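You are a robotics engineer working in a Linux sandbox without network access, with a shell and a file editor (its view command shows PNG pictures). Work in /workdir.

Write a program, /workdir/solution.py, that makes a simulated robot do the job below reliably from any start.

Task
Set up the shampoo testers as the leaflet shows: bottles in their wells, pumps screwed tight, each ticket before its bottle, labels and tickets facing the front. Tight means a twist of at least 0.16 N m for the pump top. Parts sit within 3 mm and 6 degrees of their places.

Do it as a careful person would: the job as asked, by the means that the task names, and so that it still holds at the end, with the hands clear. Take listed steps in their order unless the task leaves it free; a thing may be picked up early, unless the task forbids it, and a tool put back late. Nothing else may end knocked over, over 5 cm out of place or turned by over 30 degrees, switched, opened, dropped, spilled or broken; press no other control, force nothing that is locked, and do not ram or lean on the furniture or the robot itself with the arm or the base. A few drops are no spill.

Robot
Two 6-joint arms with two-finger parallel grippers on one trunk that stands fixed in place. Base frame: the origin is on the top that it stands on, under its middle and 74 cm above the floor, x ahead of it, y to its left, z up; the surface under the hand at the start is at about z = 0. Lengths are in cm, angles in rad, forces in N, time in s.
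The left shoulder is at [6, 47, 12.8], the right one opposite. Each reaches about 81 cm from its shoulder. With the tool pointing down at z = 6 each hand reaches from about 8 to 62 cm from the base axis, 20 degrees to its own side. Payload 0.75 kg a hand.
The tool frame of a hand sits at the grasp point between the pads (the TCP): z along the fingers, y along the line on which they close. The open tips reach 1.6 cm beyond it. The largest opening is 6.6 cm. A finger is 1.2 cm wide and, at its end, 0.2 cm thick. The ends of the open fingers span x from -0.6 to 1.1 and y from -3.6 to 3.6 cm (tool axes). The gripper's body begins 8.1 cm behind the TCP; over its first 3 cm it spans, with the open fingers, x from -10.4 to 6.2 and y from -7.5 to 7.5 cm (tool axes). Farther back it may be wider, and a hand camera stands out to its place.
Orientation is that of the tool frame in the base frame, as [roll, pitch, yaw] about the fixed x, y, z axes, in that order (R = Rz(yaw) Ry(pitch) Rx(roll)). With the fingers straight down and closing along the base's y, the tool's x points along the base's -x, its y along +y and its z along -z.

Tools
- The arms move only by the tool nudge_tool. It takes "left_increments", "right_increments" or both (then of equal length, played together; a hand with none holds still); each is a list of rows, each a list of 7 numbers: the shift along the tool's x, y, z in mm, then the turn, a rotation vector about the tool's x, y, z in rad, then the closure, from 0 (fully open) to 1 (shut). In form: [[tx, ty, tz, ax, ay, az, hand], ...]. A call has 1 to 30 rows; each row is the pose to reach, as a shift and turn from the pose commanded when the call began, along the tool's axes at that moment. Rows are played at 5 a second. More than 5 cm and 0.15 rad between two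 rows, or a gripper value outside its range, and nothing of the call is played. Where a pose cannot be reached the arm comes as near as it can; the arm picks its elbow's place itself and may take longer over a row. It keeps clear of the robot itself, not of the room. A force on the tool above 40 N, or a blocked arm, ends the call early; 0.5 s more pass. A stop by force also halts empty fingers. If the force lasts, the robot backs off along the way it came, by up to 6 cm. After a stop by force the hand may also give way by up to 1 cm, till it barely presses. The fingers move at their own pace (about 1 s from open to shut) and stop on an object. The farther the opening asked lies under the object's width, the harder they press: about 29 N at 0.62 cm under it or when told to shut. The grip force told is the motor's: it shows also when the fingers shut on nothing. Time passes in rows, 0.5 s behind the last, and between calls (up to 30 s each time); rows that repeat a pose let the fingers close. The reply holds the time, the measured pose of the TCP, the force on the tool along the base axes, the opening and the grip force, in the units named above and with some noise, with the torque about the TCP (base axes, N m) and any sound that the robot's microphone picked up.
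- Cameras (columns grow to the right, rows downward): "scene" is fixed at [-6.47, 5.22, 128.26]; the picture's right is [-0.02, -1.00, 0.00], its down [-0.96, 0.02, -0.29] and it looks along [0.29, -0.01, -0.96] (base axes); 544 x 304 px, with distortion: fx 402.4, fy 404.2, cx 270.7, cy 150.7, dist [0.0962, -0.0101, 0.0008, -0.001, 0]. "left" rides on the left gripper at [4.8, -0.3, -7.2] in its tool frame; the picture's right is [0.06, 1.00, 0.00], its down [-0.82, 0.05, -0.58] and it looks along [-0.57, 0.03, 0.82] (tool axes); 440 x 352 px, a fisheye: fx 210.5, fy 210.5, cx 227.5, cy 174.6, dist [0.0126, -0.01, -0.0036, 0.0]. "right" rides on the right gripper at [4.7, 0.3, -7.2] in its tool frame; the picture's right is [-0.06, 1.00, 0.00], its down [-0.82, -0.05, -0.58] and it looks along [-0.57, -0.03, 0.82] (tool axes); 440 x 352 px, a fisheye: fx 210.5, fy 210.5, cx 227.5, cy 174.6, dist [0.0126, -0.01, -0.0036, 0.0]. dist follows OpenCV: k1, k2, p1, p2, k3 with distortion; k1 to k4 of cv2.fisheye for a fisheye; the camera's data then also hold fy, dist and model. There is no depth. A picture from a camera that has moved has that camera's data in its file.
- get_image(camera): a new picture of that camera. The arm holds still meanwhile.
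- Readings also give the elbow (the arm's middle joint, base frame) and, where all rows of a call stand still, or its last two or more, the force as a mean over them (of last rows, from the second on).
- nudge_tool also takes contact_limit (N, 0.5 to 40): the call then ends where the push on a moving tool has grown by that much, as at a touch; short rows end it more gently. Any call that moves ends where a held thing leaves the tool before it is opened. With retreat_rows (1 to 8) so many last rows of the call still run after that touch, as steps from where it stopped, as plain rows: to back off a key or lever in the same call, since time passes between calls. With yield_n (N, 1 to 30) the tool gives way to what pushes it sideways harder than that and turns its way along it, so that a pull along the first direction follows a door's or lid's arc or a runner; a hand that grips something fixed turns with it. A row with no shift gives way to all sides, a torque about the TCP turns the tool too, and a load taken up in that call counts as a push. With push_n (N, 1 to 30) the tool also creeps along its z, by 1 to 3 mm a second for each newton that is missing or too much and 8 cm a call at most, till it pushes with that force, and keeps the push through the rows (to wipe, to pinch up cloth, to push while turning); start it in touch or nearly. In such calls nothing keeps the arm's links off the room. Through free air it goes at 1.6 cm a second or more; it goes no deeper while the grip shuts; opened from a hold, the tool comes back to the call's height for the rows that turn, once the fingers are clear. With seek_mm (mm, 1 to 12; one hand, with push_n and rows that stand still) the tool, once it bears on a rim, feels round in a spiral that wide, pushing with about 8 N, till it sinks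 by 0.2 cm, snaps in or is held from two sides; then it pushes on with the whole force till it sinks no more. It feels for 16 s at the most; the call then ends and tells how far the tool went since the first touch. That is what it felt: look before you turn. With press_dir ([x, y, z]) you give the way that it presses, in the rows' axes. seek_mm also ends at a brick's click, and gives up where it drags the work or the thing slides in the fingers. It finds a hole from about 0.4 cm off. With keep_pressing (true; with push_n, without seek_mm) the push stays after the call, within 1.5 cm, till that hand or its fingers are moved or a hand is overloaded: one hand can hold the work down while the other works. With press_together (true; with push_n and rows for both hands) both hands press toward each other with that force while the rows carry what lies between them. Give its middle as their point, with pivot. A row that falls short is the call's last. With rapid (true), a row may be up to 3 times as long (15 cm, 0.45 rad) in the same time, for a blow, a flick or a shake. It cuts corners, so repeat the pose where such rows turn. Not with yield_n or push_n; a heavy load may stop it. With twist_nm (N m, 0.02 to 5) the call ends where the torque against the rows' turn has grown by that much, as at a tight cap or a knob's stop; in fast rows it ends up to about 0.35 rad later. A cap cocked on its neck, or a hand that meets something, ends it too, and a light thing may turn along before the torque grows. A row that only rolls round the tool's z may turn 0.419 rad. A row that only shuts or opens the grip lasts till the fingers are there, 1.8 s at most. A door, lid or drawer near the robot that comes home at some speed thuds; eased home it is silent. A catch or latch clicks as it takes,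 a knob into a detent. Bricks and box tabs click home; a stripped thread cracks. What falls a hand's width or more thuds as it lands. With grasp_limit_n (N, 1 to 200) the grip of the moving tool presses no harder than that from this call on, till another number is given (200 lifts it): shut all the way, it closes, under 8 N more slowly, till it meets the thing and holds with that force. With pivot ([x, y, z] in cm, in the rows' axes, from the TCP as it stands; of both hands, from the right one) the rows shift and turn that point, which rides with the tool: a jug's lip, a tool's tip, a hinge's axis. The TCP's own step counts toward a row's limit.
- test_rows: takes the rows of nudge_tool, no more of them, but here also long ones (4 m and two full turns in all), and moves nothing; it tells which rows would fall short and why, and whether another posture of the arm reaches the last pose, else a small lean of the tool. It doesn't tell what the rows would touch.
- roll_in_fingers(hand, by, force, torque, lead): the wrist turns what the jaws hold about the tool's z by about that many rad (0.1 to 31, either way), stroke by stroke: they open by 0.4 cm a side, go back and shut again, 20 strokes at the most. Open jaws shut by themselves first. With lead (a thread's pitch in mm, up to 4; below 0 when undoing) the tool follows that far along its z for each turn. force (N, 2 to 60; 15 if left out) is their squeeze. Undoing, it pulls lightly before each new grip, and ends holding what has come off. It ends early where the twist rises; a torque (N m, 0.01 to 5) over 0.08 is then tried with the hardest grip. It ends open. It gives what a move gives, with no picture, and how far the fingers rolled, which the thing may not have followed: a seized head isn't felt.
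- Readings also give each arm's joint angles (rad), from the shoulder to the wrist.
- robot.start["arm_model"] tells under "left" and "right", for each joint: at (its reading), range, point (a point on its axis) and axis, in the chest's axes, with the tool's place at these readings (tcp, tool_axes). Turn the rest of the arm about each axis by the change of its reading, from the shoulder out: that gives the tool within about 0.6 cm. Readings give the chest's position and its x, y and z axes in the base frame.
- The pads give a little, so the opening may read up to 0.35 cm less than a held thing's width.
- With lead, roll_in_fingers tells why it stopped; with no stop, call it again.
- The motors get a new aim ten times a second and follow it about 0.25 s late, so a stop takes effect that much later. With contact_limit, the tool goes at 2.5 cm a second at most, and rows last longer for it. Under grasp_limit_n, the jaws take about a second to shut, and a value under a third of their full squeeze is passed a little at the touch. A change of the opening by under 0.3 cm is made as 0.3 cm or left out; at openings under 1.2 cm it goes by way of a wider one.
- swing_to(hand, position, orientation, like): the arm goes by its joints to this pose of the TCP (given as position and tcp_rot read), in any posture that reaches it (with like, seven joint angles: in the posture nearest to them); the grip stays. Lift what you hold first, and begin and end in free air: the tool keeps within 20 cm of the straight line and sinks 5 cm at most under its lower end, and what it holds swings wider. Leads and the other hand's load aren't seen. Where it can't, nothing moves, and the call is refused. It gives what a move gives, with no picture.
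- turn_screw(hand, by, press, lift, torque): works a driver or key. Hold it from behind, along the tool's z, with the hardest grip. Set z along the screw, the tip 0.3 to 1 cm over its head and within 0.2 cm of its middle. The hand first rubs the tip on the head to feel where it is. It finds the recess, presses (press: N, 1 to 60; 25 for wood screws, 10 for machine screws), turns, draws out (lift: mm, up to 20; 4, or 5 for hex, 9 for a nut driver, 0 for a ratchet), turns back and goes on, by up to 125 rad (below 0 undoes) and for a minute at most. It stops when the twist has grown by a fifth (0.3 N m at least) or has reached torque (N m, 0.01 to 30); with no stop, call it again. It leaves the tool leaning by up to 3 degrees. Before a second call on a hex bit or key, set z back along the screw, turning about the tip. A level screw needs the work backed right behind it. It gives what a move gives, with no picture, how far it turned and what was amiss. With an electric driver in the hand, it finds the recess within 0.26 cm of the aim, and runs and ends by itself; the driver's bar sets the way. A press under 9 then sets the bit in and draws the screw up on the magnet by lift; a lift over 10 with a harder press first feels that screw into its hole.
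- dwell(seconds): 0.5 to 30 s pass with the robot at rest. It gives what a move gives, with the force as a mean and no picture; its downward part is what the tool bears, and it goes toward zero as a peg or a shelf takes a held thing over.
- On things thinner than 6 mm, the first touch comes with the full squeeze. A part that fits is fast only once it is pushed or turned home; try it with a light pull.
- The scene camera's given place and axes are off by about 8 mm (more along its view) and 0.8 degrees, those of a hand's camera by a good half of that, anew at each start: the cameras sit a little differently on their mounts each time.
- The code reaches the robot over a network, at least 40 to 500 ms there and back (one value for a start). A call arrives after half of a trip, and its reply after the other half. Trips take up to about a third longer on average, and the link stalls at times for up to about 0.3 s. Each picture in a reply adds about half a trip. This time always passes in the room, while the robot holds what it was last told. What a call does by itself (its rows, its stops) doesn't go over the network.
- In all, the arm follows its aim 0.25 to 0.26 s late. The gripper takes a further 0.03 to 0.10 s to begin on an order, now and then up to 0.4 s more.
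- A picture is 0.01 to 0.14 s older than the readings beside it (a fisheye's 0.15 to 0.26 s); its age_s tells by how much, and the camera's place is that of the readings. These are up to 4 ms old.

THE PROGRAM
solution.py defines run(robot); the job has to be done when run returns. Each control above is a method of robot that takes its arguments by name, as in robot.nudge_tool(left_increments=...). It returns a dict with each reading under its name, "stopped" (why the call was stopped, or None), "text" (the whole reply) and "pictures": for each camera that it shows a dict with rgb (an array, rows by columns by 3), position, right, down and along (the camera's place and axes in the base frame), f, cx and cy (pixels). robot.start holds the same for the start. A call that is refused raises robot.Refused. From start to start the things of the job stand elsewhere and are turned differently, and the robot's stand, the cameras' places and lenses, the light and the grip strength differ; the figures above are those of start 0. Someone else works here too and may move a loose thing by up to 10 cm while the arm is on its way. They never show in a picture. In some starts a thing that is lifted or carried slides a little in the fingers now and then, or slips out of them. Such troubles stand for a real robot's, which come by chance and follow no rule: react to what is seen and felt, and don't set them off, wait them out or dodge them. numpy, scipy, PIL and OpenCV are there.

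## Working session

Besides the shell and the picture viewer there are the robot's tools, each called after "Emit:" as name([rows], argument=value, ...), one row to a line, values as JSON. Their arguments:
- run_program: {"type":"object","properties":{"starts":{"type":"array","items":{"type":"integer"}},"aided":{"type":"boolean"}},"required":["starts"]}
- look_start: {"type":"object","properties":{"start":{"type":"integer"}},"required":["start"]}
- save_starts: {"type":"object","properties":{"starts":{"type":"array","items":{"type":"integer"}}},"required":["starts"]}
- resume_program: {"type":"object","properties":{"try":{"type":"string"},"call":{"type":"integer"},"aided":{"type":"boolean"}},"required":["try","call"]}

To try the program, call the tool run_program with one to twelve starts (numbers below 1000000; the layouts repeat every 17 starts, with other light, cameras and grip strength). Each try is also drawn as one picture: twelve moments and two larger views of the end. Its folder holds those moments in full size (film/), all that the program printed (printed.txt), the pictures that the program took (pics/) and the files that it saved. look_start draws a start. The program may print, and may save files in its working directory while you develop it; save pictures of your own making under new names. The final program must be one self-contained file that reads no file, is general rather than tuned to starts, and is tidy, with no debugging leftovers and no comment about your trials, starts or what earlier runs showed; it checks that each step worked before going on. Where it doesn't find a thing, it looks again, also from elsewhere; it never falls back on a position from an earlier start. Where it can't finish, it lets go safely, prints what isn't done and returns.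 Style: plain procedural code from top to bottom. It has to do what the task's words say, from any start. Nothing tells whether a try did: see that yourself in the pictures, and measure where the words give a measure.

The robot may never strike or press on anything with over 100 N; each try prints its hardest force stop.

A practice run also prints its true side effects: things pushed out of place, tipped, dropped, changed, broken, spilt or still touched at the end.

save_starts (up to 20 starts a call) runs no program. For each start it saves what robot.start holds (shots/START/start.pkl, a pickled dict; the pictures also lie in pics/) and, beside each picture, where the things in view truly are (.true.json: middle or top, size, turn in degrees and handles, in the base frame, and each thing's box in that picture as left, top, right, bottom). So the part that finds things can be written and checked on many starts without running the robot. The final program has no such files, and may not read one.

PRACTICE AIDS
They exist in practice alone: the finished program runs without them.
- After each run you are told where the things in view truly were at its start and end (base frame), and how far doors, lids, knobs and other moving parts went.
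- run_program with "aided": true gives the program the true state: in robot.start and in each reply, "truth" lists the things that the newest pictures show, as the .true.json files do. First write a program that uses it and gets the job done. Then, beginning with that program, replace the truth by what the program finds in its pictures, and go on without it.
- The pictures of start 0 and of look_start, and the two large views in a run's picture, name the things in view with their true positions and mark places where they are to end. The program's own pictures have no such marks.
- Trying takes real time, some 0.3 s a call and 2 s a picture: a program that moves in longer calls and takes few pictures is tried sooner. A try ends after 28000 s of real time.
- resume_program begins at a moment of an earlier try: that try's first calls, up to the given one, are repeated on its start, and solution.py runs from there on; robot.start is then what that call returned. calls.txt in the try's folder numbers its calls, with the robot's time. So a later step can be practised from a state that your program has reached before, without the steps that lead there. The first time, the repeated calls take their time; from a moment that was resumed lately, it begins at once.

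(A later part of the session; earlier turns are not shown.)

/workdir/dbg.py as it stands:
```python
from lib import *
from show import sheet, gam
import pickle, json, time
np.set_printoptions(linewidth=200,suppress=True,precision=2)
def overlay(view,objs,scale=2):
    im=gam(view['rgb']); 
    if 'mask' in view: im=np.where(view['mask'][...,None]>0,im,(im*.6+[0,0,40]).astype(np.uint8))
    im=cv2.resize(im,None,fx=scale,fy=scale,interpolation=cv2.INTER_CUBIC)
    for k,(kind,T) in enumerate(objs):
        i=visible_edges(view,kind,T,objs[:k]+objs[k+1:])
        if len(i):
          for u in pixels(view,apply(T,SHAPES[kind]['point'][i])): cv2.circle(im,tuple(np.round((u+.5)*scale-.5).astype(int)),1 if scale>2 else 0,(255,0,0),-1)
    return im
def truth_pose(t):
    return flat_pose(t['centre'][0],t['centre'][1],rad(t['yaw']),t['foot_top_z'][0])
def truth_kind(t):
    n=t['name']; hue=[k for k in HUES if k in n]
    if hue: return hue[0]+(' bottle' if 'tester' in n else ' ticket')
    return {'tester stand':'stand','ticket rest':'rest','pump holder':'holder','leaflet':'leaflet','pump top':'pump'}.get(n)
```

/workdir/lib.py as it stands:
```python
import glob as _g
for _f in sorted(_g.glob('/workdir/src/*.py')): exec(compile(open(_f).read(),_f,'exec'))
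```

View /workdir/runs/064_start178/film.png

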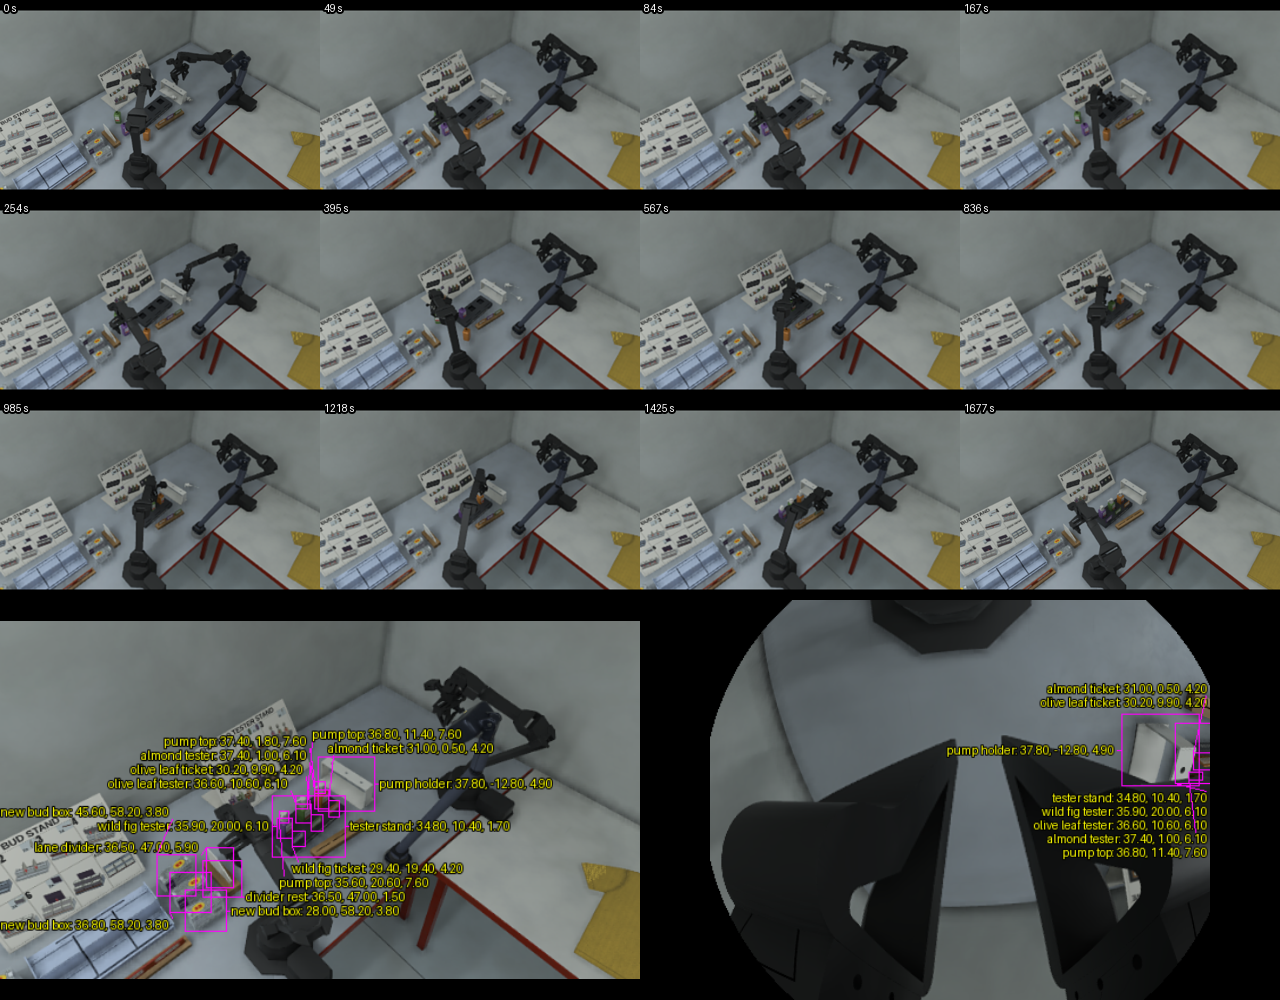

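```bash
cd /workdir && sed -n 1,40p final.py && cat src/k_look.py
```

```text
"""Sets up the shampoo testers: bottles into their wells, pumps screwed on, tickets into their slots.

Every thing is found by matching its shape to the pictures, and is looked at again before it is
gripped, while it is put in and afterwards. Lengths are in cm, angles in rad unless named degrees.
"""
from itertools import islice, permutations, product, takewhile

import cv2
import numpy as np
from scipy.spatial.transform import Rotation

inv = np.linalg.inv
norm = np.linalg.norm
rad = np.radians


# ---------------------------------------------------------------- poses

def rx(a):
    c, s = np.cos(a), np.sin(a)
    return np.array([[1, 0, 0], [0, c, -s], [0, s, c]])


def ry(a):
    c, s = np.cos(a), np.sin(a)
    return np.array([[c, 0, s], [0, 1, 0], [-s, 0, c]])


def rz(a):
    c, s = np.cos(a), np.sin(a)
    return np.array([[c, -s, 0], [s, c, 0], [0, 0, 1]])


def pose(R=np.eye(3), p=(0, 0, 0)):
    T = np.eye(4)
    T[:3, :3], T[:3, 3] = R, p
    return T


def shift(x=0, y=0, z=0):


# ---------------------------------------------------------------- looking about

SURVEY = {'left': [(18, 38), (16, 12), (34, 6), (50, 16), (46, 36), (33, 24)],
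          'right': [(14, -26), (16, -4), (36, 4), (50, -4), (50, -27), (32, -20)]}
SURVEY_ROLLS = [-2.2, -.6, 1.2, 2.4, .4, -1.4]
FIXTURES = ['stand', 'rest', 'holder', 'leaflet']
COLOURED = [hue + part for part in (' bottle', ' ticket') for hue in HUES]


def unseen_room(height):
    """Boxes that keep the arms above whatever has not been found yet."""
    return [(shift(60), np.array([42., 120, height]), 0), (shift(30), np.array([60., 34, height]), 0),
            (shift(80), np.array([28., 120, 28]), 0)]


def snapshot(robot, camera):
    note(robot.dwell(seconds=.5))
    return make_view(robot.get_image(camera=camera)['pictures'][camera], camera)


def is_held_by_faces(name):
    return 'ticket' in name and abs(nodes[name]['T'][1, 1]) > .7


def slack_of(name):
    """How far a thing may have moved unnoticed."""
    parent = nodes[name]['parent']
    if parent in MIRROR:
        A, across = adjoint(inv(nodes[name]['T'])), .1 if is_held_by_faces(name) else 1
        return A @ spread((.6, .12 * across, .8), (2.5 * across, 9, 2.5 * across)) @ A.T
    if parent:
        return spread((.4, .1, .3), (3, 12, 2)) if 'ticket' in name else spread(.2, 5)
    return loose_on_top(name, 1.2, 12) + (spread(.2, (4, 4, 25)) if 'pump' in name else 0)


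def look(robot, side, names, least=.5):
    """Takes a picture, learns from the stand and these things, and tells which of them showed."""
    view = snapshot(robot, side)
    if 'stand' not in names and shown(view, 'stand', place('stand')) > 60:
        track(view, 'stand', .65)
    view['found'] = [name for name in names if track(view, name, least, slack_of(name))['good']]
    return view


def viewpoints(side, target, distance, flattest, other_parked=True):
    """Free poses of the hand from which its camera has the target in view."""
    random, found = belief['random'], []
    room, mount = obstacles(side, (), other_parked), nodes[side + ' camera']['T'][:3, 3]
    for _ in range(500):
        slant = rad(flattest) * np.sqrt(random.uniform())
        R = (rz(random.uniform(-np.pi, np.pi)) @ ry(np.pi - slant)
             @ rz(random.uniform(-np.pi, np.pi)) @ ry(rad(14)))
        T = pose(R, target - R @ (mount + distance * np.array([-.24, 0, .97])))
        q = inverse(side, T)
        if (joint_room(q) > .1 and q[0] < 1.75 and abs(q[3]) < 1.4
                and clearance(side, q, FULL_OPENING, room) > 2.5):
            found.append(T)
    return found


def eye_at(side, T):
    return (T @ nodes[side + ' camera']['T'])[:3, 3]


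def drawback(eye, points, names):
    """How poorly these points of the parts show: hidden by other things, or a ticket edge-on."""
    hidden = np.any([blocked(eye, points, *other) for other in surroundings(names)], 0).mean()
    return hidden + sum(2 * max(.7 - facing(eye, place(name)), 0) for name in names if 'ticket' in name)


def watch_ticket(robot, side, name):
    """Brings the free hand to where it sees the face of the held ticket. Tells whether it did."""
    corners = apply(place(name), [[x, 0, z] for x in (-3, 3) for z in (-2, 2)])
    options = [(drawback(eye_at(side, T), corners, [name]) + distance / 40, T) for distance in (19, 23, 28)
               for T in viewpoints(side, corners.mean(0), distance, 65, False)]
    return any(go_to(robot, side, T, speed=4)
               for cost, T in sorted(options, key=lambda option: option[0])[:6] if cost < 1.6)


def survey(robot):
    """Views of the whole top, from high above and with the wrists turned in many ways."""
    views = []
    for side in MIRROR:
        for (x, y), roll in zip(SURVEY[side], SURVEY_ROLLS):
            poses = sorted(viewpoints(side, np.array([x, y, 0]), 34, 40), key=lambda T: (
                abs(inverse(side, T)[[3, 5]] - [0, roll]) @ [.5, 1]))
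            if any(travel(robot, side, T, speed=4) for T in poses[:4]):
                views.append(snapshot(robot, side))
        park(robot, side)
    return views + [snapshot(robot, 'scene')]


def look_from_elsewhere(robot, target, earlier, names=(), distance=21):
    """A view of the target from a side that the earlier views have not covered, or None."""
    covered = [unit(view['pose'][:3, 3] - target) for view in earlier
               if norm(view['pose'][:3, 3] - target) < 1.7 * distance
               and sample(view['mask'], pixels(view, target[None]), cv2.INTER_NEAREST)[0]]
    options = []
    for side in MIRROR:
        far_off = apart(place(side), PARKED[side])[0] < 4
        for T in viewpoints(side, target, distance, 55):
            eye = eye_at(side, T)
            novelty = min([norm(unit(eye - target) - way) for way in covered] + [.8])
            effort = .02 * norm(inverse(side, T) - true_joints(side)) + .15 * far_off
            options.append((effort - novelty + drawback(eye, target[None], names), side, T))
    for _, side, T in sorted(options, key=lambda option: option[0])[:8]:
        if travel(robot, side, T, speed=4):
            return look(robot, side, names)


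def views_round(robot, target, count, distance):
    views = []
    for _ in range(count):
        views += filter(None, [look_from_elsewhere(robot, target, views, distance=distance)])
    return views


def views_under_holder(robot):
    return [view for y in (-5, 5) if is_known('holder')
            for view in views_round(robot, apply(place('holder'), [0, y, 2]), 2, 28)]


def look_closely(robot, name, views):
    """Adds a new view of a part to the views. Tells whether the part showed in it."""
    middle = apply(place(name), [0, 0, {'bottle': 6, 'ticket': 3.5, 'pump': 1}[family(name)]])
    view = look_from_elsewhere(robot, middle, views, [name])
    views += filter(None, [view])
    return bool(view and view['found'])


def study(robot, name, views):
    """Looks at a part from new sides until its front is known. Tells whether it is really there."""
    seen = missed = 0
    while seen < 7 and missed < 3:
        found = look_closely(robot, name, views)
        seen, missed = seen + found, missed + (not found)
        if (seen >= 2 and find_nozzle(views, name, seen >= 4) if 'pump' in name
                else seen and find_label(views, name, seen >= 4)):
            return True
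    return False


def find(views, name, area=WORK_AREA):
    """Searches for a thing in the poses that it usually has. Tells whether it is known now."""
    if name == 'stand':
        find_stand(views)
    elif name in FIXTURES:
        find_fixture(views, name, area)
    elif 'bottle' in name:
        find_bottle(views, name.split()[0], area)
    elif 'ticket' in name and is_known('rest'):
        find_ticket(views, name.split()[0])
    elif 'pump' in name:
        find_pumps(views, [name] + [pump for pump in PUMPS if pump not in nodes and pump != name], area)
    return is_known(name)


def confirm(robot, name, views, finders, area=WORK_AREA):
    """Tries the finders in turn, until the part is seen from close by where one of them has it."""
    for finder in finders:
        if not is_known(name):
            finder(views, name, area)
        if is_known(name) and study(robot, name, views):
            return True
        forget(name)
    return False


def explore(robot):
    """Finds all the things and reads the leaflet. Returns the hues from left to right, or None."""
    views, order = [], None
    for _ in range(3):
        fresh = survey(robot)
        views += fresh
        if is_known('stand'):
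            learn_from(fresh, 'stand')
        if is_known('stand') or find(views, 'stand'):
            missing = [name for name in FIXTURES + COLOURED if not (is_known(name) or find(views, name))]
            order = is_known('leaflet') and read_leaflet(views)
            if order and not missing:
                break
    if not order:
        return None
    views += views_under_holder(robot)
    find(views, PUMPS[0])
    map_clutter(views)
    for name in COLOURED + PUMPS:
        confirm(robot, name, views, [find, find])
    return order


def lose(name):
    """Gives up the belief in a part's pose; it is only kept as the place to search round."""
    nodes[name].update(last=place(name), kind=None)


def recheck_fixtures(views):
    """Searches anew for any of the larger things that the views do not show in its place."""
    for name in filter(is_known, FIXTURES[:3]):
        T = place(name)
        fit = match(views, name, T, spread(.15, .5), surroundings([name]))
        if fit['amount'] > 150 and fit['quality'] < (.2 if name == 'holder' else .4):
            forget(name)
            if not find(views, name):
                add_node(name, T, loose_on_top(T, .5, 2), None, name)
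            elif name != 'stand' and apart(T, place(name))[1] > np.pi / 2:
                turn_node(name, np.pi, name)


def note_support(name):
    """Notes what a newly found part stands in, if anything."""
    T = place(name)
    supports = [hue + ' bottle' for hue in HUES] if 'pump' in name else ['stand', 'rest']
    for support in filter(is_known, supports):
        if T[2, 2] > .95 and gaps(np.array([[*T[:3, 3], 0]]), room_of(boxes_of([support])))[0] < .5:
            attach(name, support, spread(.05, .5))


def locate(robot, name):
    """Makes sure that a part's pose is known, searching for it anew if it was lost."""
    if is_known(name):
        return True
    clutter, last = belief['clutter'], nodes.get(name, {}).get('last')
    for attempt in range(3):
        belief['clutter'] = clutter + unseen_room(14.5)[:2]
        if last is None or attempt:
            views, area = survey(robot), WORK_AREA
            learn_from(views, 'stand')
            views += views_under_holder(robot) if 'pump' in name else []
        else:
            middle = np.r_[last[:2, 3], 3]
            views, area = views_round(robot, middle, 5, 31), WORK_AREA & area_round(middle, 20)
        belief['clutter'] = clutter
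        recheck_fixtures(views)
        if views and confirm(robot, name, views, [find_fallen, find], area):
            note_support(name)
            belief['clutter'] = [box for box in clutter if norm((box[0] - place(name))[:2, 3]) > 4]
            return True
    return False
```

```bash
cd /workdir && cat src/j_things.py src/i_find.py
```

```text
# ---------------------------------------------------------------- the things of the job

LEVEL = np.eye(4)
LYING_PUMP = pose(ry(np.pi / 2), (0, 0, COLLAR_RADIUS))
LYING_BOTTLE = pose(ry(np.pi / 2), (0, 0, 2.21))
UPSIDE_DOWN = pose(ry(np.pi), (0, 0, TICKET_TOP))
LEAFLET_BOTTLES = [(-3.1, 21.7), (.3, 21), (3.7, 20.2)]
PUMPS = ['pump 1', 'pump 2', 'pump 3']
WORK_AREA = (GRID[..., 0] > 2) & (GRID[..., 0] < 64) & (GRID[..., 1] < 54)


def is_known(name):
    return name in nodes and nodes[name]['kind'] is not None


def learn_from(views, name):
    """Tracks a thing through earlier views, the fullest first, to refine it and the cameras."""
    now, kind, good = belief['reply'], nodes[name]['kind'], 0
    for view in sorted(views, key=lambda v: -shown(v, kind, place(name))):
        take_readings(view['reply'])
        good += track(view, name, .6)['good']
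    for view in views:
        take_readings(view['reply'])
        view['pose'] = place(view['camera'] + ' camera')
    take_readings(now)
    return good


def best_fit(views, kind, guesses, covariance_of):
    fits = [match(views, kind, T, covariance_of(T), surroundings()) for T in guesses]
    return max((fit for fit in fits if fit['amount'] > 15), key=lambda fit: fit['quality'],
               default=dict(quality=0))


def find_stand(views):
    """The stand comes first: it tells how the cameras really sit."""
    for T in by_colour(views, 'stand', 'dark', turned(LEVEL, 5, 180), [STAND_TOP - .1], 1,
                       GRID[..., 0] > 14):
        fullest, scores = sorted(views, key=lambda view: -shown(view, 'stand', T))[:4], []
        for X in turned(LEVEL, 180):
            add_node('stand', T @ X, loose_on_top(T, 2, 4), None, 'stand')
            scores.append(np.mean([
                match([view], 'stand', T @ X, uncertainty('stand', view['camera'] + ' camera'))['quality']
                for view in fullest]))
        add_node('stand', T @ pose(rz(np.pi * np.argmax(scores))), loose_on_top(T, 2, 4), None, 'stand')
        if max(scores) < .65 or learn_from(views, 'stand') < 2:
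            forget('stand')


def find_fixture(views, name, area=WORK_AREA):
    if name == 'leaflet':
        guesses = by_edges(views, name, [flat_pose(60, 8, rad(yaw)) for yaw in range(-110, -69, 4)],
                           (14, 30), 4, 1)
    else:
        colour, heights = {'rest': ('wood', [1, 2]), 'holder': ('white', [.3, 9.6])}[name]
        guesses = by_colour(views, name, colour, turned(LEVEL, 5, 180), heights, 3, area)
    fit = best_fit(views, name, guesses, lambda T: loose_on_top(T, 1, 4))
    if fit['quality'] > .37:
        add_node(name, fit['T'], loose_on_top(fit['T'], .3, 1), None, name)


def read_leaflet(views):
    """The hues from left to right, as seen from the stand's front; None if they are unclear."""
    face = place('leaflet') @ LEAFLET_FACE @ inv(front_face(0))
    seen = [{hue: face_colour(views, hue, face, patch_of((x - .5, x + .8), 0, (z - 1, z + 1.4)), ())[0]
             for hue in HUES} for x, z in LEAFLET_BOTTLES]
    scores = {order: sum(colours[hue] for colours, hue in zip(seen, order))
              for order in permutations(HUES)}
    first, second = sorted(scores, key=scores.get, reverse=True)[:2]
    belief['lf'] = scores[first], scores[second]
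    if scores[first] > .5 and scores[first] > scores[second] + .15:
        return first


def find_bottle(views, hue, area=WORK_AREA):
    body = hue + ' body'
    guesses = (by_colour(views, body, hue, turned(LEVEL, 15, 90), [2, 5, 8], 2, area)
               + by_colour(views, body, hue, turned(LYING_BOTTLE, 10), [1, 3], 2, area))
    fit = best_fit(views, body, guesses, lambda T: loose_on_top(T, .8, 12))
    if fit['quality'] > .5:
        add_node(hue + ' bottle', fit['T'], loose_on_top(fit['T'], .25, 3), None, body)


def find_ticket(views, hue):
    """A ticket in the rest is too thin to match from afar, but its hue tells the slot."""
    face = patch_of((-2.7, 2.7), -.16, (2.1, 4.9))
    colours = [max(face_colour(views, hue, T @ X, face, surroundings())[0] for X in turned(LEVEL, 180))
               for T in rest_slots()]
    belief['tc'] = colours
    if max(colours) > .15:
        add_node(hue + ' ticket', inv(place('rest')) @ rest_slots()[np.argmax(colours)],
                 spread((.25, .12, .05), (3, .5, 1.5)), 'rest', hue + ' card')


def find_pumps(views, names, area=WORK_AREA):
    """Pumps are white: on the top they show by their colour, on the holder by their edges."""
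    guesses = by_colour(views, 'pump axis', 'white', turned(LYING_PUMP, 10), [1.5], 9 * len(names),
                        area, surroundings())
    if is_known('holder'):
        H = place('holder')
        guesses += by_edges(views, 'pump axis', [shift(*H[:2, 3], .4) @ T for T in turned(LYING_PUMP, 15)],
                            abs(H[:2, :2]) @ [5, 12], 8)
    fits = [match(views, 'pump axis', T, spread(.5, (7, 7, FIXED)), surroundings()) for T in guesses]
    names = list(names)
    for fit in sorted(fits, key=lambda fit: -fit['quality'] * min(fit['amount'] / 100, 1)):
        collar = apply(fit['T'], [0, 0, .9])
        gap = gaps(np.array([[*collar, 0]]), room_of(boxes_of(things())))[0]
        if names and gap > .3 and fit['quality'] > (.45 if gap > 1 else .7) and 1 < collar[2] < 4:
            add_node(names.pop(0), fit['T'], spread(.3, (3, 3, FIXED)), None, 'pump axis')
            belief.setdefault('pq', []).append(fit['quality'])


def find_fallen(views, name, area):
    """Searches for a part in any pose and at any height, wherever its colour shows."""
    hue, part = name.split()[0], family(name)
    kind, colour, size, bulk = {'bottle': (hue + ' body', hue, 4.5, 4.5),
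                                'ticket': (hue + ' card', hue, 4, 2.6),
                                'pump': ('pump axis', 'white', 3, 1.4)}[part]
    similar = {'pump': ('pump', 'holder'), 'almond': ('almond', 'rest')}.get(hue, (hue,))
    known = [thing for thing in surroundings() if thing[0].split()[0] in (*similar, 'leaflet')]
    room, tilts = room_with_top(), range(0, {'ticket': 91, 'bottle': 121, 'pump': 181}[part], 30)
    tilted = [pose(rx(rad(tilt)) @ ry(roll)) @ shift(z=-bulk)
              for tilt, roll in product(tilts, (0, np.pi / 2) if part == 'ticket' else [0])]
    A, last = adjoint(shift(z=bulk)), nodes.get(name, {}).get('last')
    wide, lenient = A @ spread(.7, 11) @ A.T, .6 * (part == 'pump')
    fits = [] if last is None else [match(views, kind, last, wide, surroundings(), lenient, 6)]
    for middle in blobs(views, colour, size, 3, area, known):
        guesses = [shift(*middle) @ T for X in tilted for T in turned(X, 30)]
        guesses = [T for T in guesses if gaps(filling(name, T), room).min() > -2.5]
        near = sorted(views, key=lambda view: -sum(shown(view, kind, T) for T in guesses[::9]))[:4]
        fits += [match(near, kind, T, wide, surroundings()) for T in guesses]
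    fits = [match(views, kind, fit['T'], spread(.2, 3), surroundings(), lenient)
            for fit in sorted(fits, key=lambda fit: -fit['merit'])[:6] if fit['merit'] > 0]
    fit = max(fits, key=lambda fit: fit['merit'], default=dict(quality=0))
    belief['ff'] = fit['quality']
    if fit['quality'] > (.55 if lenient else .45):
        add_node(name, fit['T'], spread(.25, 3), None, kind)
        belief['fallen'].add(name)


def reframe(name, X, kind):
    """Changes a thing's own frame, once its front is known."""
    node, F = nodes[name], np.eye(len(belief['P']))
    F[node['slot'], node['slot']] = adjoint(inv(X))
    belief['P'] = F @ belief['P'] @ F.T
    node.update(T=node['T'] @ X, kind=kind)


def turn_node(name, angle, kind):
    reframe(name, pose(rz(angle)), kind)


def label_score(views, name, T):
    """How clearly this front shows a label: a bottle's has a red band, a ticket's lacks the hue."""
    def colour(which, x, y, z):
        return face_colour(views, which, T, patch_of((-x, x), y, z), surroundings([name]))

    if 'ticket' in name:
        hue, weight = colour(name.split()[0], 2, -.16, (2.8, 4.2))
        return (.5 - hue) * weight / (weight + .15)
    (band, below), (field, above) = (colour('red', 1, -2.22, z) for z in ((3.6, 4.4), (5.3, 7.6)))
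    return (band - field) * min(below, above) / (min(below, above) + .15)


def find_label(views, name, settle_for_best):
    """Tries the label in each way that it may face. Tells whether one of them could be chosen.

    A fallen part that shows only plain faces keeps its plain shape until its label has been seen."""
    T, kind, ways = place(name), nodes[name]['kind'], turned(LEVEL, 90 if 'bottle' in name else 180)
    if 'ticket' in name and name in belief['fallen']:
        ways += turned(UPSIDE_DOWN, 180)
    scores = [label_score(views, name, T @ X) for X in ways]
    belief['plain'] = scores
    ranked = sorted(scores, reverse=True)
    if ranked[0] > ranked[1] + .25 and (ranked[0] > .25 or len(ways) == 2):
        reframe(name, ways[np.argmax(scores)], name)
    elif 'ticket' in name and not nodes[name]['parent'] and ranked[-2] < -.3 < ranked[1]:
        reframe(name, ways[np.argmax(scores[:2])], kind)
    elif 'bottle' in name and settle_for_best and not is_upright(T):
        reframe(name, max(ways, key=lambda X: (T @ X)[2, 1]), kind)
    else:
        return False
    return True


def find_nozzle(views, name, settle_for_best):
    """Tries the pump's nozzle all round its axis. Tells whether one way was clear, or taken."""
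    rolls, T = rad(np.arange(0, 360, 15)), place(name)
    fits = [match(views, 'nozzle', T @ pose(rz(roll)), spread(.06, (.5, .5, 6)),
                  surroundings([name]) + [('pump axis', T)], .6) for roll in rolls]
    on_its_tip = abs((T[2, 0] * np.sin(rolls) - T[2, 1] * np.cos(rolls)) + .33) < .2
    scores = .1 * on_its_tip + [fit['quality'] * fit['amount'] / (fit['amount'] + 8) for fit in fits]
    best = scores.argmax()
    rival = scores[abs(wrap(rolls - rolls[best])) > .7].max()
    belief['nz'] = (scores[best], rival)
    if settle_for_best or scores[best] > max(.5, rival + .12):
        turn_node(name, yaw_of(inv(T) @ fits[best].get('T', T)), 'pump')
        loosen(name, spread(FIXED, (FIXED, FIXED, 6)))
        return True
    return False


def map_clutter(views):
    """Whatever else stands on the top counts as a box as high as a bottle."""
    known = surroundings()
    odd = votes(views, [unexplained(view, known) for view in views], 'odd', 1) > .6
    cells = np.c_[GRID.reshape(-1, 2), np.tile([1.5, 0], (odd.size, 1))]
    odd &= (gaps(cells, room_of(boxes_of(things()) + ROBOT_BOXES)) > 3).reshape(odd.shape)
    odd &= (GRID[..., 0] > 4) & ~area_round(SHOULDER['left'], 19) & ~area_round(SHOULDER['right'], 19)
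    odd = cv2.morphologyEx(np.uint8(odd), cv2.MORPH_OPEN, np.ones((5, 5), np.uint8))
    belief['clutter'] = []
    for outline in cv2.findContours(odd, cv2.RETR_EXTERNAL, cv2.CHAIN_APPROX_NONE)[0]:
        corners = GRID[outline[:, 0, 1], outline[:, 0, 0]]
        low, high = corners.min(0), corners.max(0)
        belief['clutter'].append((shift(*(low + high) / 2), np.r_[(high - low) / 2 + .5, 11.5], 0))


# ---------------------------------------------------------------- finding things on the top
# The views vote on the colour at each point of a level grid. Where the votes form a thing's
# cross-section, its shape is matched to the pictures.

CELL = 0.5
TINTS = {'fig': .26 * unit(HUES['fig']), 'olive': .28 * unit(HUES['olive']),
         'almond': .48 * unit(HUES['almond']), 'wood': .25 * unit(HUES['almond'])}
TOP_TINT = np.array([-.06, 0, .06])
GRID = np.stack(np.meshgrid(np.arange(-4, 70, CELL), np.arange(-48, 66, CELL), indexing='ij'), -1)


def area_round(point, radius):
    return norm(GRID - point[:2], axis=2) < radius


def ramp(value, low, high):
    return np.clip((value - low) / (high - low), 0, 1).astype(np.float32)


def likeness(view, colour):
    """For each pixel, how much it looks like this colour (0 to 1)."""
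    if colour not in view:
        light = view['image'].mean(2)
        tint = view['image'] / (light[..., None] + .08)
        tint -= tint.mean(2, keepdims=True)
        if colour == 'dark':
            view[colour] = ramp(light, .75, .55) * ramp(norm(tint, axis=2), .3, .15)
        elif colour == 'white':
            view[colour] = (ramp(tint[..., 0] - tint[..., 2], .03, .1) * ramp(light, .5, .8)
                            * ramp(norm(tint, axis=2), .3, .2))
        elif colour == 'red':
            view[colour] = ramp(tint[..., 0] - tint[..., 1], .05, .5)
        elif colour == 'odd':
            view[colour] = np.maximum(ramp(abs(light - .95), .35, .5), ramp(norm(tint, axis=2), .05, .09))
        else:
            along = (tint + TOP_TINT) @ unit(TINTS[colour])
            view[colour] = (ramp(along / norm(TINTS[colour]), .4, .9)
                            * ramp(along / (norm(tint + TOP_TINT, axis=2) + 1e-6), .72, .87))
    return view[colour]


def unexplained(view, known):
    """Marks the free pixels that show none of the known things."""
    mask = view['mask'].copy()
    for kind, T in known:
        for local, half, _ in SHAPES[kind]['boxes']:
            points = np.stack(np.meshgrid(*[np.linspace(-h, h, 2 + int(h)) for h in half]), -1)
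            X = apply(inv(view['pose']) @ T @ local, points.reshape(-1, 3))
            X = X[X[:, 2] > .2 * norm(X, axis=1)]
            if len(X):
                cv2.fillConvexPoly(mask, cv2.convexHull(project(view, X).astype(np.int32)), 0)
    return cv2.erode(mask, np.ones((3, 3), np.uint8))


def votes(views, masks, colour, height):
    """The mean likeness over the grid at this height, with more weight on the nearer views."""
    points, total, weights = np.dstack([GRID, np.full(GRID.shape[:2], height)]), 0, .05
    for view, mask in zip(views, masks):
        uv = pixels(view, points)
        weight = (sample(mask, uv, cv2.INTER_NEAREST)
                  * view['f'] / 6 / np.maximum(norm(points - view['pose'][:3, 3], axis=-1), 25))
        total, weights = total + weight * sample(likeness(view, colour), uv), weights + weight
    return (total / weights).astype(np.float32)


def peaks(scores, poses, shifts, count):
    """The best distinct poses. The scores are indexed by pose and by the two axes of shifts."""
    found = []
    similar = np.array([[apart(A, B)[1] < .6 for A in poses] for B in poses])
    while len(found) < count and scores.max() > 0:
        k, i, j = np.unravel_index(scores.argmax(), scores.shape)
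        found.append(shift(*shifts[i, j]) @ poses[k])
        scores[similar[k]] *= norm(shifts - shifts[i, j], axis=2) > 3.5
    return found


def by_colour(views, kind, colour, poses, heights, count, allowed=True, known=()):
    """The likeliest places of a thing on the grid, tried in each of the poses."""
    span = CELL * np.ceil(norm(SHAPES[kind]['point'], axis=1).max() / CELL + 4)
    offsets = np.arange(-span, span + CELL / 2, CELL)
    patch = np.stack(np.meshgrid(offsets, offsets, indexing='ij'), -1).reshape(-1, 2)
    masks = [unexplained(view, known) for view in views]
    layers, scores = [votes(views, masks, colour, z) for z in heights], []
    for T in poses:
        room = room_of([(T @ local, half, r) for local, half, r in SHAPES[kind]['boxes']])
        gap = np.array([gaps(np.c_[patch, np.tile([z, 0], (len(patch), 1))], room) for z in heights])
        inside, round_it = ramp(gap, .3, -.1), (gap > .6) & (gap < 1.9)
        kernels = inside / inside.sum() - round_it / round_it.sum()
        scores.append(sum(cv2.filter2D(layer, -1, kernel.reshape(len(offsets), -1),
                                       borderType=cv2.BORDER_CONSTANT)
                          for layer, kernel in zip(layers, kernels)))
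    return peaks(np.array(scores) * allowed - .12, poses, GRID, count)


def room_with_top():
    return room_of(boxes_of(things()) + [(shift(z=-50), np.array([99., 99, 50]), 0)])


def blobs(views, colour, size, count, allowed, known):
    """The likeliest middles of a patch of this colour and size that rests on or against something."""
    masks, heights = [unexplained(view, known) for view in views], np.arange(.3, 15, .7)
    room, scores = room_with_top(), []
    for z in heights:
        points = np.c_[GRID.reshape(-1, 2), np.tile([z, 0], (GRID[..., 0].size, 1))]
        gap, layer = gaps(points, room).reshape(GRID.shape[:2]), votes(views, masks, colour, z)
        middle, round_it = (cv2.GaussianBlur(layer, (0, 0), blur / CELL) for blur in (size / 3, size))
        scores.append((middle - round_it) * (gap > .2) * (gap < size + 1) * allowed)
    scores, found = np.array(scores), []
    while len(found) < count and scores.max() > .04:
        k, i, j = np.unravel_index(scores.argmax(), scores.shape)
        found.append(np.r_[GRID[i, j], heights[k]])
        scores[abs(heights - heights[k]) < size] *= ~area_round(found[-1], size)
    return found


def by_edges(views, kind, poses, span, count, step=CELL):
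    """The likeliest places of a thing within this span (along x and y) of any of the poses."""
    shifts = np.stack(np.meshgrid(*[np.arange(-r, r + .1, step) for r in span], indexing='ij'), -1)
    moves = np.c_[shifts.reshape(-1, 2), np.zeros(shifts[..., 0].size)]
    scores = [edge_scores(views, kind, T, (), np.c_[moves @ T[:3, :3], 0 * moves]) for T in poses]
    return peaks(np.reshape(scores, (len(poses), *shifts.shape[:2])), poses, shifts, count)


def turned(T, step_deg, span_deg=360):
    return [pose(rz(yaw)) @ T for yaw in rad(np.arange(0, span_deg, step_deg))]


def shown(view, kind, T, others=()):
    """How much of a thing's edges a view should show."""
    i = visible_edges(view, kind, T, others)
    return edge_geometry(view, kind, T, i)[2].sum() if len(i) else 0


def face_colour(views, colour, T, points, others):
    """The mean likeness at points on a face that looks along -y, and how well it was seen."""
    points, total, weights = apply(T, points), 0, 0
    for view in views:
        eye, uv = view['pose'][:3, 3], pixels(view, points)
        weight = (ramp(unit(points - eye) @ T[:3, 1], .2, .55) * view['f'] / 6
                  / norm(points - eye, axis=1) * sample(view['mask'], uv, cv2.INTER_NEAREST))
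        for other in others:
            weight *= ~blocked(eye, points, *other)
        total += (weight * sample(likeness(view, colour), uv)).mean()
        weights += weight.mean()
    return total / (weights + 1e-6), weights


def patch_of(x, y, z):
    """Points that cover a range of x and of z."""
    return np.array([[a, y, b] for a in np.linspace(*x, 5) for b in np.linspace(*z, 5)])
```

```bash
cd /workdir && cat p1.py | head -60; cat drops.py; cat harness.py | head -150
```

```text
"""offline planner test on the found beliefs"""
import lib,sys
from dbg import *
def restore(st):
    a,b,V,tr=pickle.load(open(f'tmp/found{st}.pkl','rb')); nodes.clear(); nodes.update(a); belief.clear(); belief.update(b,failed=[])
    for s in MIRROR: nodes[s+' arm']['offsets']*=0
    for n in things():
        if 'pump' in n and nodes[n]['kind']!='pump': turn_node(n,pump_roll(place(n))+np.pi/2-rad(107),'pump')
        elif 'bottle' in n or 'ticket' in n: nodes[n]['kind']=n
    return V,tr
def brief(x):
    if x is None: return 'NONE'
    G=x['grasp']['T']; return f"{x['side'][0]}{np.degrees(np.arccos(-G[2,2])):.0f}w{x['grasp']['width']:.1f}c{x['cost']:.1f}"+('' if x['final'] else '>')
def follow(name,support,goals,early=False):
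    out=[]
    for _ in range(4):
        plan=plan_move(name,support,goals)
        if early and plan and plan['final']: break
        out.append(brief(plan))
        if not plan: break
        add_node(name,plan['to'],spread(.1,1),plan['support'],nodes[name]['kind'])
        if plan['final']: break
    return ''.join(out) or '-'
if __name__=='__main__':
  for st in eval(sys.argv[1]):
    restore(st); t=time.time(); out=[]
    for k,p in enumerate(PUMPS): out.append(follow(p,'stand',turned(shift((k-1)*9.5,WELL_Y,WELL_FLOOR+SEATED),15),True))
    out.append('B')
    for k,h in enumerate(HUES): out.append(follow(h+' bottle','stand',[shift((k-1)*9.5,WELL_Y,WELL_FLOOR)]))
    out.append('P')
    for h,p in zip(HUES,PUMPS): out.append(follow(p,h+' bottle',turned(shift(z=SEATED),15)))
    out.append('T')
    for k,h in enumerate(HUES): out.append(follow(h+' ticket','stand',[shift((k-1)*9.5,SLOT_Y,SLOT_FLOOR)]))
    print(st-17,' '.join(out),round(time.time()-t),flush=True)
"""dev only: makes held things fall at random moments, to practise the recovery"""
import lib, harness, pickle
from lib import *
from harness import say, truth_kind, S
LEFT={}
def inject(seed):
    rng=np.random.default_rng(seed); inner=lib.send
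    def send_(robot,side,commands,**o):
        name=load_of(side)
        if name in LEFT and not hands[side]['emptied'] and hands[side]['closure']>.9 and len(commands)>3 and not o:
            k=LEFT[name]
            if k<len(commands)-2:
                del LEFT[name]
                inner(robot,side,commands[:k+1]); p=place(name)[:3,3]; c=hands[side]['closure']; op=nodes[side+' arm']['opening']
                hands[side]['closure']=max(0,1-(op+1.2)/6.6); inner(robot,side,[hands[side]['command']]*4)
                hands[side]['closure']=c; inner(robot,side,[hands[side]['command']]*2)
                hands[side]['emptied']=True; get_in_step(robot,side)
                robot.get_image(camera='scene'); t=sorted([t for t in robot.truth if truth_kind(t)==('pump' if 'pump' in name else name) and all(norm(place(o)[:2,3]-t['centre'][:2])>3 for o in things() if 'pump' in o and o!=name and 'pump' in name)],key=lambda t:norm(p[:2]-t['centre'][:2]))
                B=inv(place('stand'))
                say('DROP',name,'from',apply(B,p),*([ 'to',apply(B,np.array(t[0]['centre'])),'tilt',t[0]['tilt'],'yaw',t[0]['yaw']] if t else ['unseen']))
                return dict(belief['reply'],stopped='the held thing left the tool')
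            LEFT[name]=k-(len(commands)-2)
        return inner(robot,side,commands,**o)
    lib.send=send_
    return rng
def job(bottles=1,tickets=3):
    def f(robot):
        rng=inject(int(abs(robot.start['left_position'][0])*100))
        lib.begin_belief(robot.start); lib.begin_hands(robot.start); belief['clutter']=unseen_room(12)
        for side in MIRROR: lib.get_in_step(robot,side); lib.park(robot,side)
        order=lib.explore(robot); columns={hue:(k-1)*WELL_PITCH for k,hue in enumerate(order)}
        for hue in rng.permutation(order)[:bottles]: LEFT[hue+' bottle']=int(rng.integers(4,14))
        for hue in rng.permutation(order)[:tickets]: LEFT[hue+' ticket']=int(rng.integers(3,10))
        for hue,x in columns.items(): say('RESULT',hue,'bottle',lib.put_in_place(robot,hue+' bottle','stand',[shift(x,WELL_Y,WELL_FLOOR)]))
        for hue,x in columns.items(): say('RESULT',hue,'ticket',lib.put_in_place(robot,hue+' ticket','stand',[shift(x,SLOT_Y,SLOT_FLOOR)]))
        for side in MIRROR: lib.park(robot,side)
    return f
_pm=lib.plan_move
def pm_(name,support,goals):
    pickle.dump((S['robot'].n,nodes,belief,hands,dict(name=name,support=support,goals=goals)),open(f'cp_plan{S["robot"].n}{name[0]}.pkl','wb'))
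    return _pm(name,support,goals)
lib.plan_move=pm_
_ng=lib.note_grip
def ng_(name,side):
    _ng(name,side); say('grip',name,'open',nodes[side+' arm']['opening'],'tipz',apply(place(side),[0,0,1.6])[2].round(2),'Fz',belief['reply'][side+'_force'][2])
lib.note_grip=ng_
def full(pumps=2,bottles=0,tickets=0):
    def f(robot):
        rng=inject(int(abs(robot.start['left_position'][0])*100))
        for p in rng.permutation(PUMPS)[:pumps]: LEFT[str(p)]=int(rng.integers(2,22))
        for hue in rng.permutation(list(HUES))[:bottles]: LEFT[hue+' bottle']=int(rng.integers(4,14))
        for hue in rng.permutation(list(HUES))[:tickets]: LEFT[hue+' ticket']=int(rng.integers(3,10))
        lib.run(robot)
    return f
"""dev only: tracing, view log, checkpoints round the clean sources"""
import lib, pickle, time, functools, traceback
from lib import *
from dbg import truth_kind
np.set_printoptions(linewidth=200,suppress=True,precision=2)
LOG=[]; SETTLES=[]; S=dict(depth=0,robot=None)
class Counter:
    def __init__(s,robot,n=0): s.r=robot; s.n=n; s.start=robot.start; s.Refused=robot.Refused; s.truth={}; S['robot']=s
    def __getattr__(s,k):
        f=getattr(s.r,k)
        def g(**kw):
            out=f(**kw); s.n+=1
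            if out.get('truth'): s.truth=out['truth']
            if out.get('stopped') and 'torque grew' not in out['stopped']: say('STOP',k,out['stopped'])
            for l in out['text'].split('\n'):
                if 'sound' in l or 'heard' in l or 'seek' in l or 'felt' in l: say('TEXT',l)
            return out
        return g
def say(*a): print(f"{S['robot'].n:4d} {belief.get('reply',{}).get('clock',0):5.0f} "+' '*S['depth'],*a,flush=True)
def brief(x):
    if isinstance(x,str): return x
    if isinstance(x,(bool,np.bool_)) or x is None: return str(x)
    if isinstance(x,(float,np.floating,int)): return f'{x:.2f}'
    if isinstance(x,tuple) and all(isinstance(y,str) for y in x): return str(x)
    if isinstance(x,dict) and 'grasp' in x:
        G=x['grasp']['T']; return f"<{x['side']} tilt{np.degrees(np.arccos(-G[2,2])):.0f} w{x['grasp']['width']:.1f} c{x['cost']:.1f} {'final' if x['final'] else x['to'][:2,3]}>"
    return ''
def trace(name,before=True,args=True):
    f=getattr(lib,name)
    @functools.wraps(f)
    def g(*a,**k):
        text=name+' '+' '.join(filter(None,map(brief,a if args else a[:2])))
        if before: say(text); S['depth']+=1
        t=time.process_time()
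        try: r=f(*a,**k)
        finally:
            if before: S['depth']-=1
        t=time.process_time()-t
        if not before or r is False or r is None and name=='plan_move': say(text if not before else name,'->',brief(r),f'({t:.0f}s)' if t>3 and not before else '')
        return r
    setattr(lib,name,g)
def true_rel(name,to='stand'):
    T={}
    for t in S['robot'].truth or []:
        k=truth_kind(t)
        if k and k!='pump': R=rz(rad(t['yaw'])); T[k]=(pose(R,t['centre']),t['tilt'],t['foot_top_z'])
    if name in T and to in T:
        X=inv(T[to][0])@T[name][0]; return f"true[{X[0,3]:.2f} {X[1,3]:.2f} foot{T[name][2][0]} yaw{np.degrees(yaw_of(X)):.0f} tilt{T[name][1]}]"
    return ''
_track=lib.track
def track_(view,name,*a,**k):
    before=relative(name,nodes[name]['parent']); fit=_track(view,name,*a,**k); d=pose_step(inv(before)@relative(name,nodes[name]['parent']))
    view.setdefault('log',[]).append(f"{name[:8]}:{fit['quality']*100:.0f}/{fit['amount']:.0f}"+('' if fit['good'] else '!')+(f"~{norm(d[:3]):.1f},{np.degrees(norm(d[3:])):.0f}" if norm(d[:3])>.15 or norm(d[3:])>.04 else ''))
    return fit
lib.track=track_
_look=lib.look
def look_(robot,side,names,*a,**k):
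    v=_look(robot,side,names,*a,**k); LOG.append(dict(h=side,pic={k:v[k] for k in('rgb','f','fy','cx','cy','dist','model')},pose=v['pose'],tag=str(robot.n),objs=surroundings(),mask=v['mask']))
    n=names[0] if names else None; extra=''
    if n and is_known(n) and nodes[n]['parent'] not in (None,'rest'):
        to=nodes[n]['parent'] if 'pump' in n and 'bottle' in nodes[n]['parent'] else 'stand'; X=relative(n,to)
        if norm(X[:2,3])<16: extra=f"est[{X[0,3]:.2f} {X[1,3]:.2f} {X[2,3]:.2f} yaw{np.degrees(yaw_of(X)):.0f} tilt{np.degrees(np.arccos(min(X[2,2],1))):.0f}] "+true_rel(n)
    say(f'look#{len(LOG)-1}',*v.get('log',[]),extra); return v
lib.look=look_
_settle=lib.settle
def settle_(robot,side,T,*a,**k):
    n=robot.n; e=_settle(robot,side,T,*a,**k); SETTLES.append((e,robot.n-n,true_joints(side)[2]))
    if e>.25: say(f'settle {e:.2f}',pose_step(inv(T)@place(side))[:3])
    return e
lib.settle=settle_
def st(side,tag=''):
    r=belief['reply']; say(tag,'p',place(side)[:3,3],'F',np.array(r[side+'_force']),'M',np.array(r[side+'_wrist_torque']),'open',r[side+'_opening'],'g',r[side+'_gripper_force'])
def checkpoint(tag,**extra):
    pickle.dump((S['robot'].n,nodes,belief,hands,extra),open(f'cp_{tag}.pkl','wb')); say('checkpoint',tag)
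def restore(robot,path):
    n,a,b,c,extra=pickle.load(open(path,'rb')); nodes.clear(); nodes.update(a); belief.clear(); belief.update(b); hands.clear(); hands.update(c); [h.setdefault('emptied',False) for h in hands.values()]; [belief.setdefault(k,v) for k,v in dict(failed=[],screwed={},tight=set(),fallen=set()).items()]; robot.n=n; return extra
MOVES=[]
_send=lib.send
def send_(robot,side,commands,**o):
    import inspect as insp
    e=dict(n=robot.n,side=side,before=nodes[side+' arm']['read'].copy(),last=inverse(side,hands[side]['command']),cmd=[inverse(side,T) for T in commands],way=hands[side]['way'].copy(),bias=hands[side]['bias'].copy(),o=o,who=[f.function for f in insp.stack()[1:5]],load=load_of(side))
    r=_send(robot,side,commands,**o); e.update(after=inverse(side,reading(r,side)),stopped=r['stopped'],F=r[side+'_force'],sag=sag(side,true_joints(side))); MOVES.append(e); return r
lib.send=send_
def save(): A=np.array(SETTLES+[(0,0,0)]); print('settles',len(A),'err pct',np.percentile(A[:,0],[50,75,90,100]),'calls',A[:,1].mean().round(1),{s:(hands[s]['friction']*1000).round() for s in hands}); pickle.dump(LOG,open('log.pkl','wb')); pickle.dump(MOVES,open('moves.pkl','wb'))
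for n in ('explore','pick_up','put_down','put_in_place','study','let_go','feel_in','tighten','put_aside','inspect','free_pumps'):
    if hasattr(lib,n): trace(n)
for n in ('plan_move','lose','find','read_leaflet','recheck_fixtures'): trace(n,False)
_ff=lib.find_fallen
def ff_(views,name,area):
    t=time.process_time(); _ff(views,name,area); say('find_fallen',name,is_known(name),f"{belief['ff']:.2f}",*([place(name)[:3,3],place(name)[:3,2]] if is_known(name) else []),f'({time.process_time()-t:.0f}s)')
lib.find_fallen=ff_
for n in ('insert','locate'): pass
_lower=lib.lower
def lower_(robot,name,plan,h):
    r=_lower(robot,name,plan,h); say(f'lower {h} ->',r,f'{offset_of(name,plan)[2]:.2f}','Fz',belief['reply'][plan['side']+'_force'][2]); return r
lib.lower=lower_
_roll=lib.roll_hand
def roll_(robot,side,angle,speed,twist):
    q=roll_of(side); r=_roll(robot,side,angle,speed,twist); R=belief['reply']; say(f"roll {angle:.2f}@{twist:.2f} did {roll_of(side)-q:.2f} {r} z{place(side)[2,3]:.2f} Mz{R[side+'_wrist_torque'][2]} open{R[side+'_opening']} g{R[side+'_gripper_force']}"); return r
lib.roll_hand=roll_
_sn=lib.see_nozzle
def sn_(robot,side,pump):
    r=_sn(robot,side,pump); T=nodes[pump]['T']; say('see_nozzle',r,np.array(belief.get('nz')),T[:3,3],f'yaw{np.degrees(yaw_of(T)):.0f} sum{belief["screwed"].get(nodes[pump]["parent"],0):.1f}',true_pump(pump)); return r
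lib.see_nozzle=sn_
def true_pump(name):
    p=place(name)[:3,3]; c=[t for t in S['robot'].truth or [] if truth_kind(t)=='pump' and norm(np.array(t['centre'][:2])-p[:2])<2.5]
    s=[t for t in S['robot'].truth or [] if truth_kind(t)=='stand']
    return f"true[yaw{(c[0]['yaw']-s[0]['yaw']+180)%360-180:.0f} top{c[0]['foot_top_z'][1]} tilt{c[0]['tilt']}]" if c and s else ''
_go=lib.go_to
def go_(robot,side,T,**k):
    r=_go(robot,side,T,**k)
    e=apart(place(side),T)[0]
    if r and e>.6: say(f'go_to off {e:.2f}',pose_step(inv(T)@place(side))[:3])
    if not r: say('go_to failed',side,T[:3,3],'q',joints_for(side,T))
    return r
lib.go_to=go_

def verdict(robot):
    robot.get_image(camera='scene'); T={}; pumps=[]
    for t in robot.truth or []:
        k=truth_kind(t)
        if k=='pump': pumps.append(t)
        elif k: T[k]=t
    if 'stand' not in T: return
    B=inv(flat_pose(*T['stand']['centre'][:2],rad(T['stand']['yaw']))); ok=True; out=[]
    for k,h in enumerate(('fig','olive','almond')):
        for part,goal in ((' bottle',[(k-1)*9.5,1.75,6.1]),(' ticket',[(k-1)*9.5,-4.65,4.2])):
            t=T.get(h+part)
            if not t: ok=False; out.append(h+part+' unseen'); continue
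            d=norm(apply(B,t['centre'])-goal); y=(t['yaw']-T['stand']['yaw']+180)%360-180
            good=d<.33 and abs(y)<5.5 and t['tilt']<5.5; ok&=good; out.append(f"{h[0]}{part[1]} {d:.1f}/{y:.0f}/{t['tilt']}"+'!'*(not good))
        top=[p['foot_top_z'][1] for p in pumps if norm(apply(B,p['centre'])[:2]-[(k-1)*9.5,1.75])<1.3]
        good=bool(top) and 13.2<top[0]<13.46; ok&=good; out.append(f"{h[0]}p {top[0] if top else None}"+'!'*(not good))
    print('VERDICT','OK' if ok else 'FAIL',f"{belief['reply']['clock']:.0f}s {robot.n} calls",' '.join(out))
def main(robot,f,n=0):
    robot=Counter(robot,n)
    try: f(robot)
    except Exception: traceback.print_exc(file=__import__('sys').stdout)
    try: verdict(robot)
    finally: save(); print('\n'*1500)

def auto_checkpoint(name):
    f=getattr(lib,name)
    def g(robot,*a,**k):
        pickle.dump((robot.n,nodes,belief,hands,{}),open(f'cp_{robot.n}.pkl','wb')); return f(robot,*a,**k)
    setattr(lib,name,g)
for n in ('put_in_place','tighten','move'): auto_checkpoint(n)
def resume(path):
    def f(robot):
        restore(robot,path); say('resumed',lib.do_steps(robot,dict(fig=-9.5,olive=0,almond=9.5)))
```

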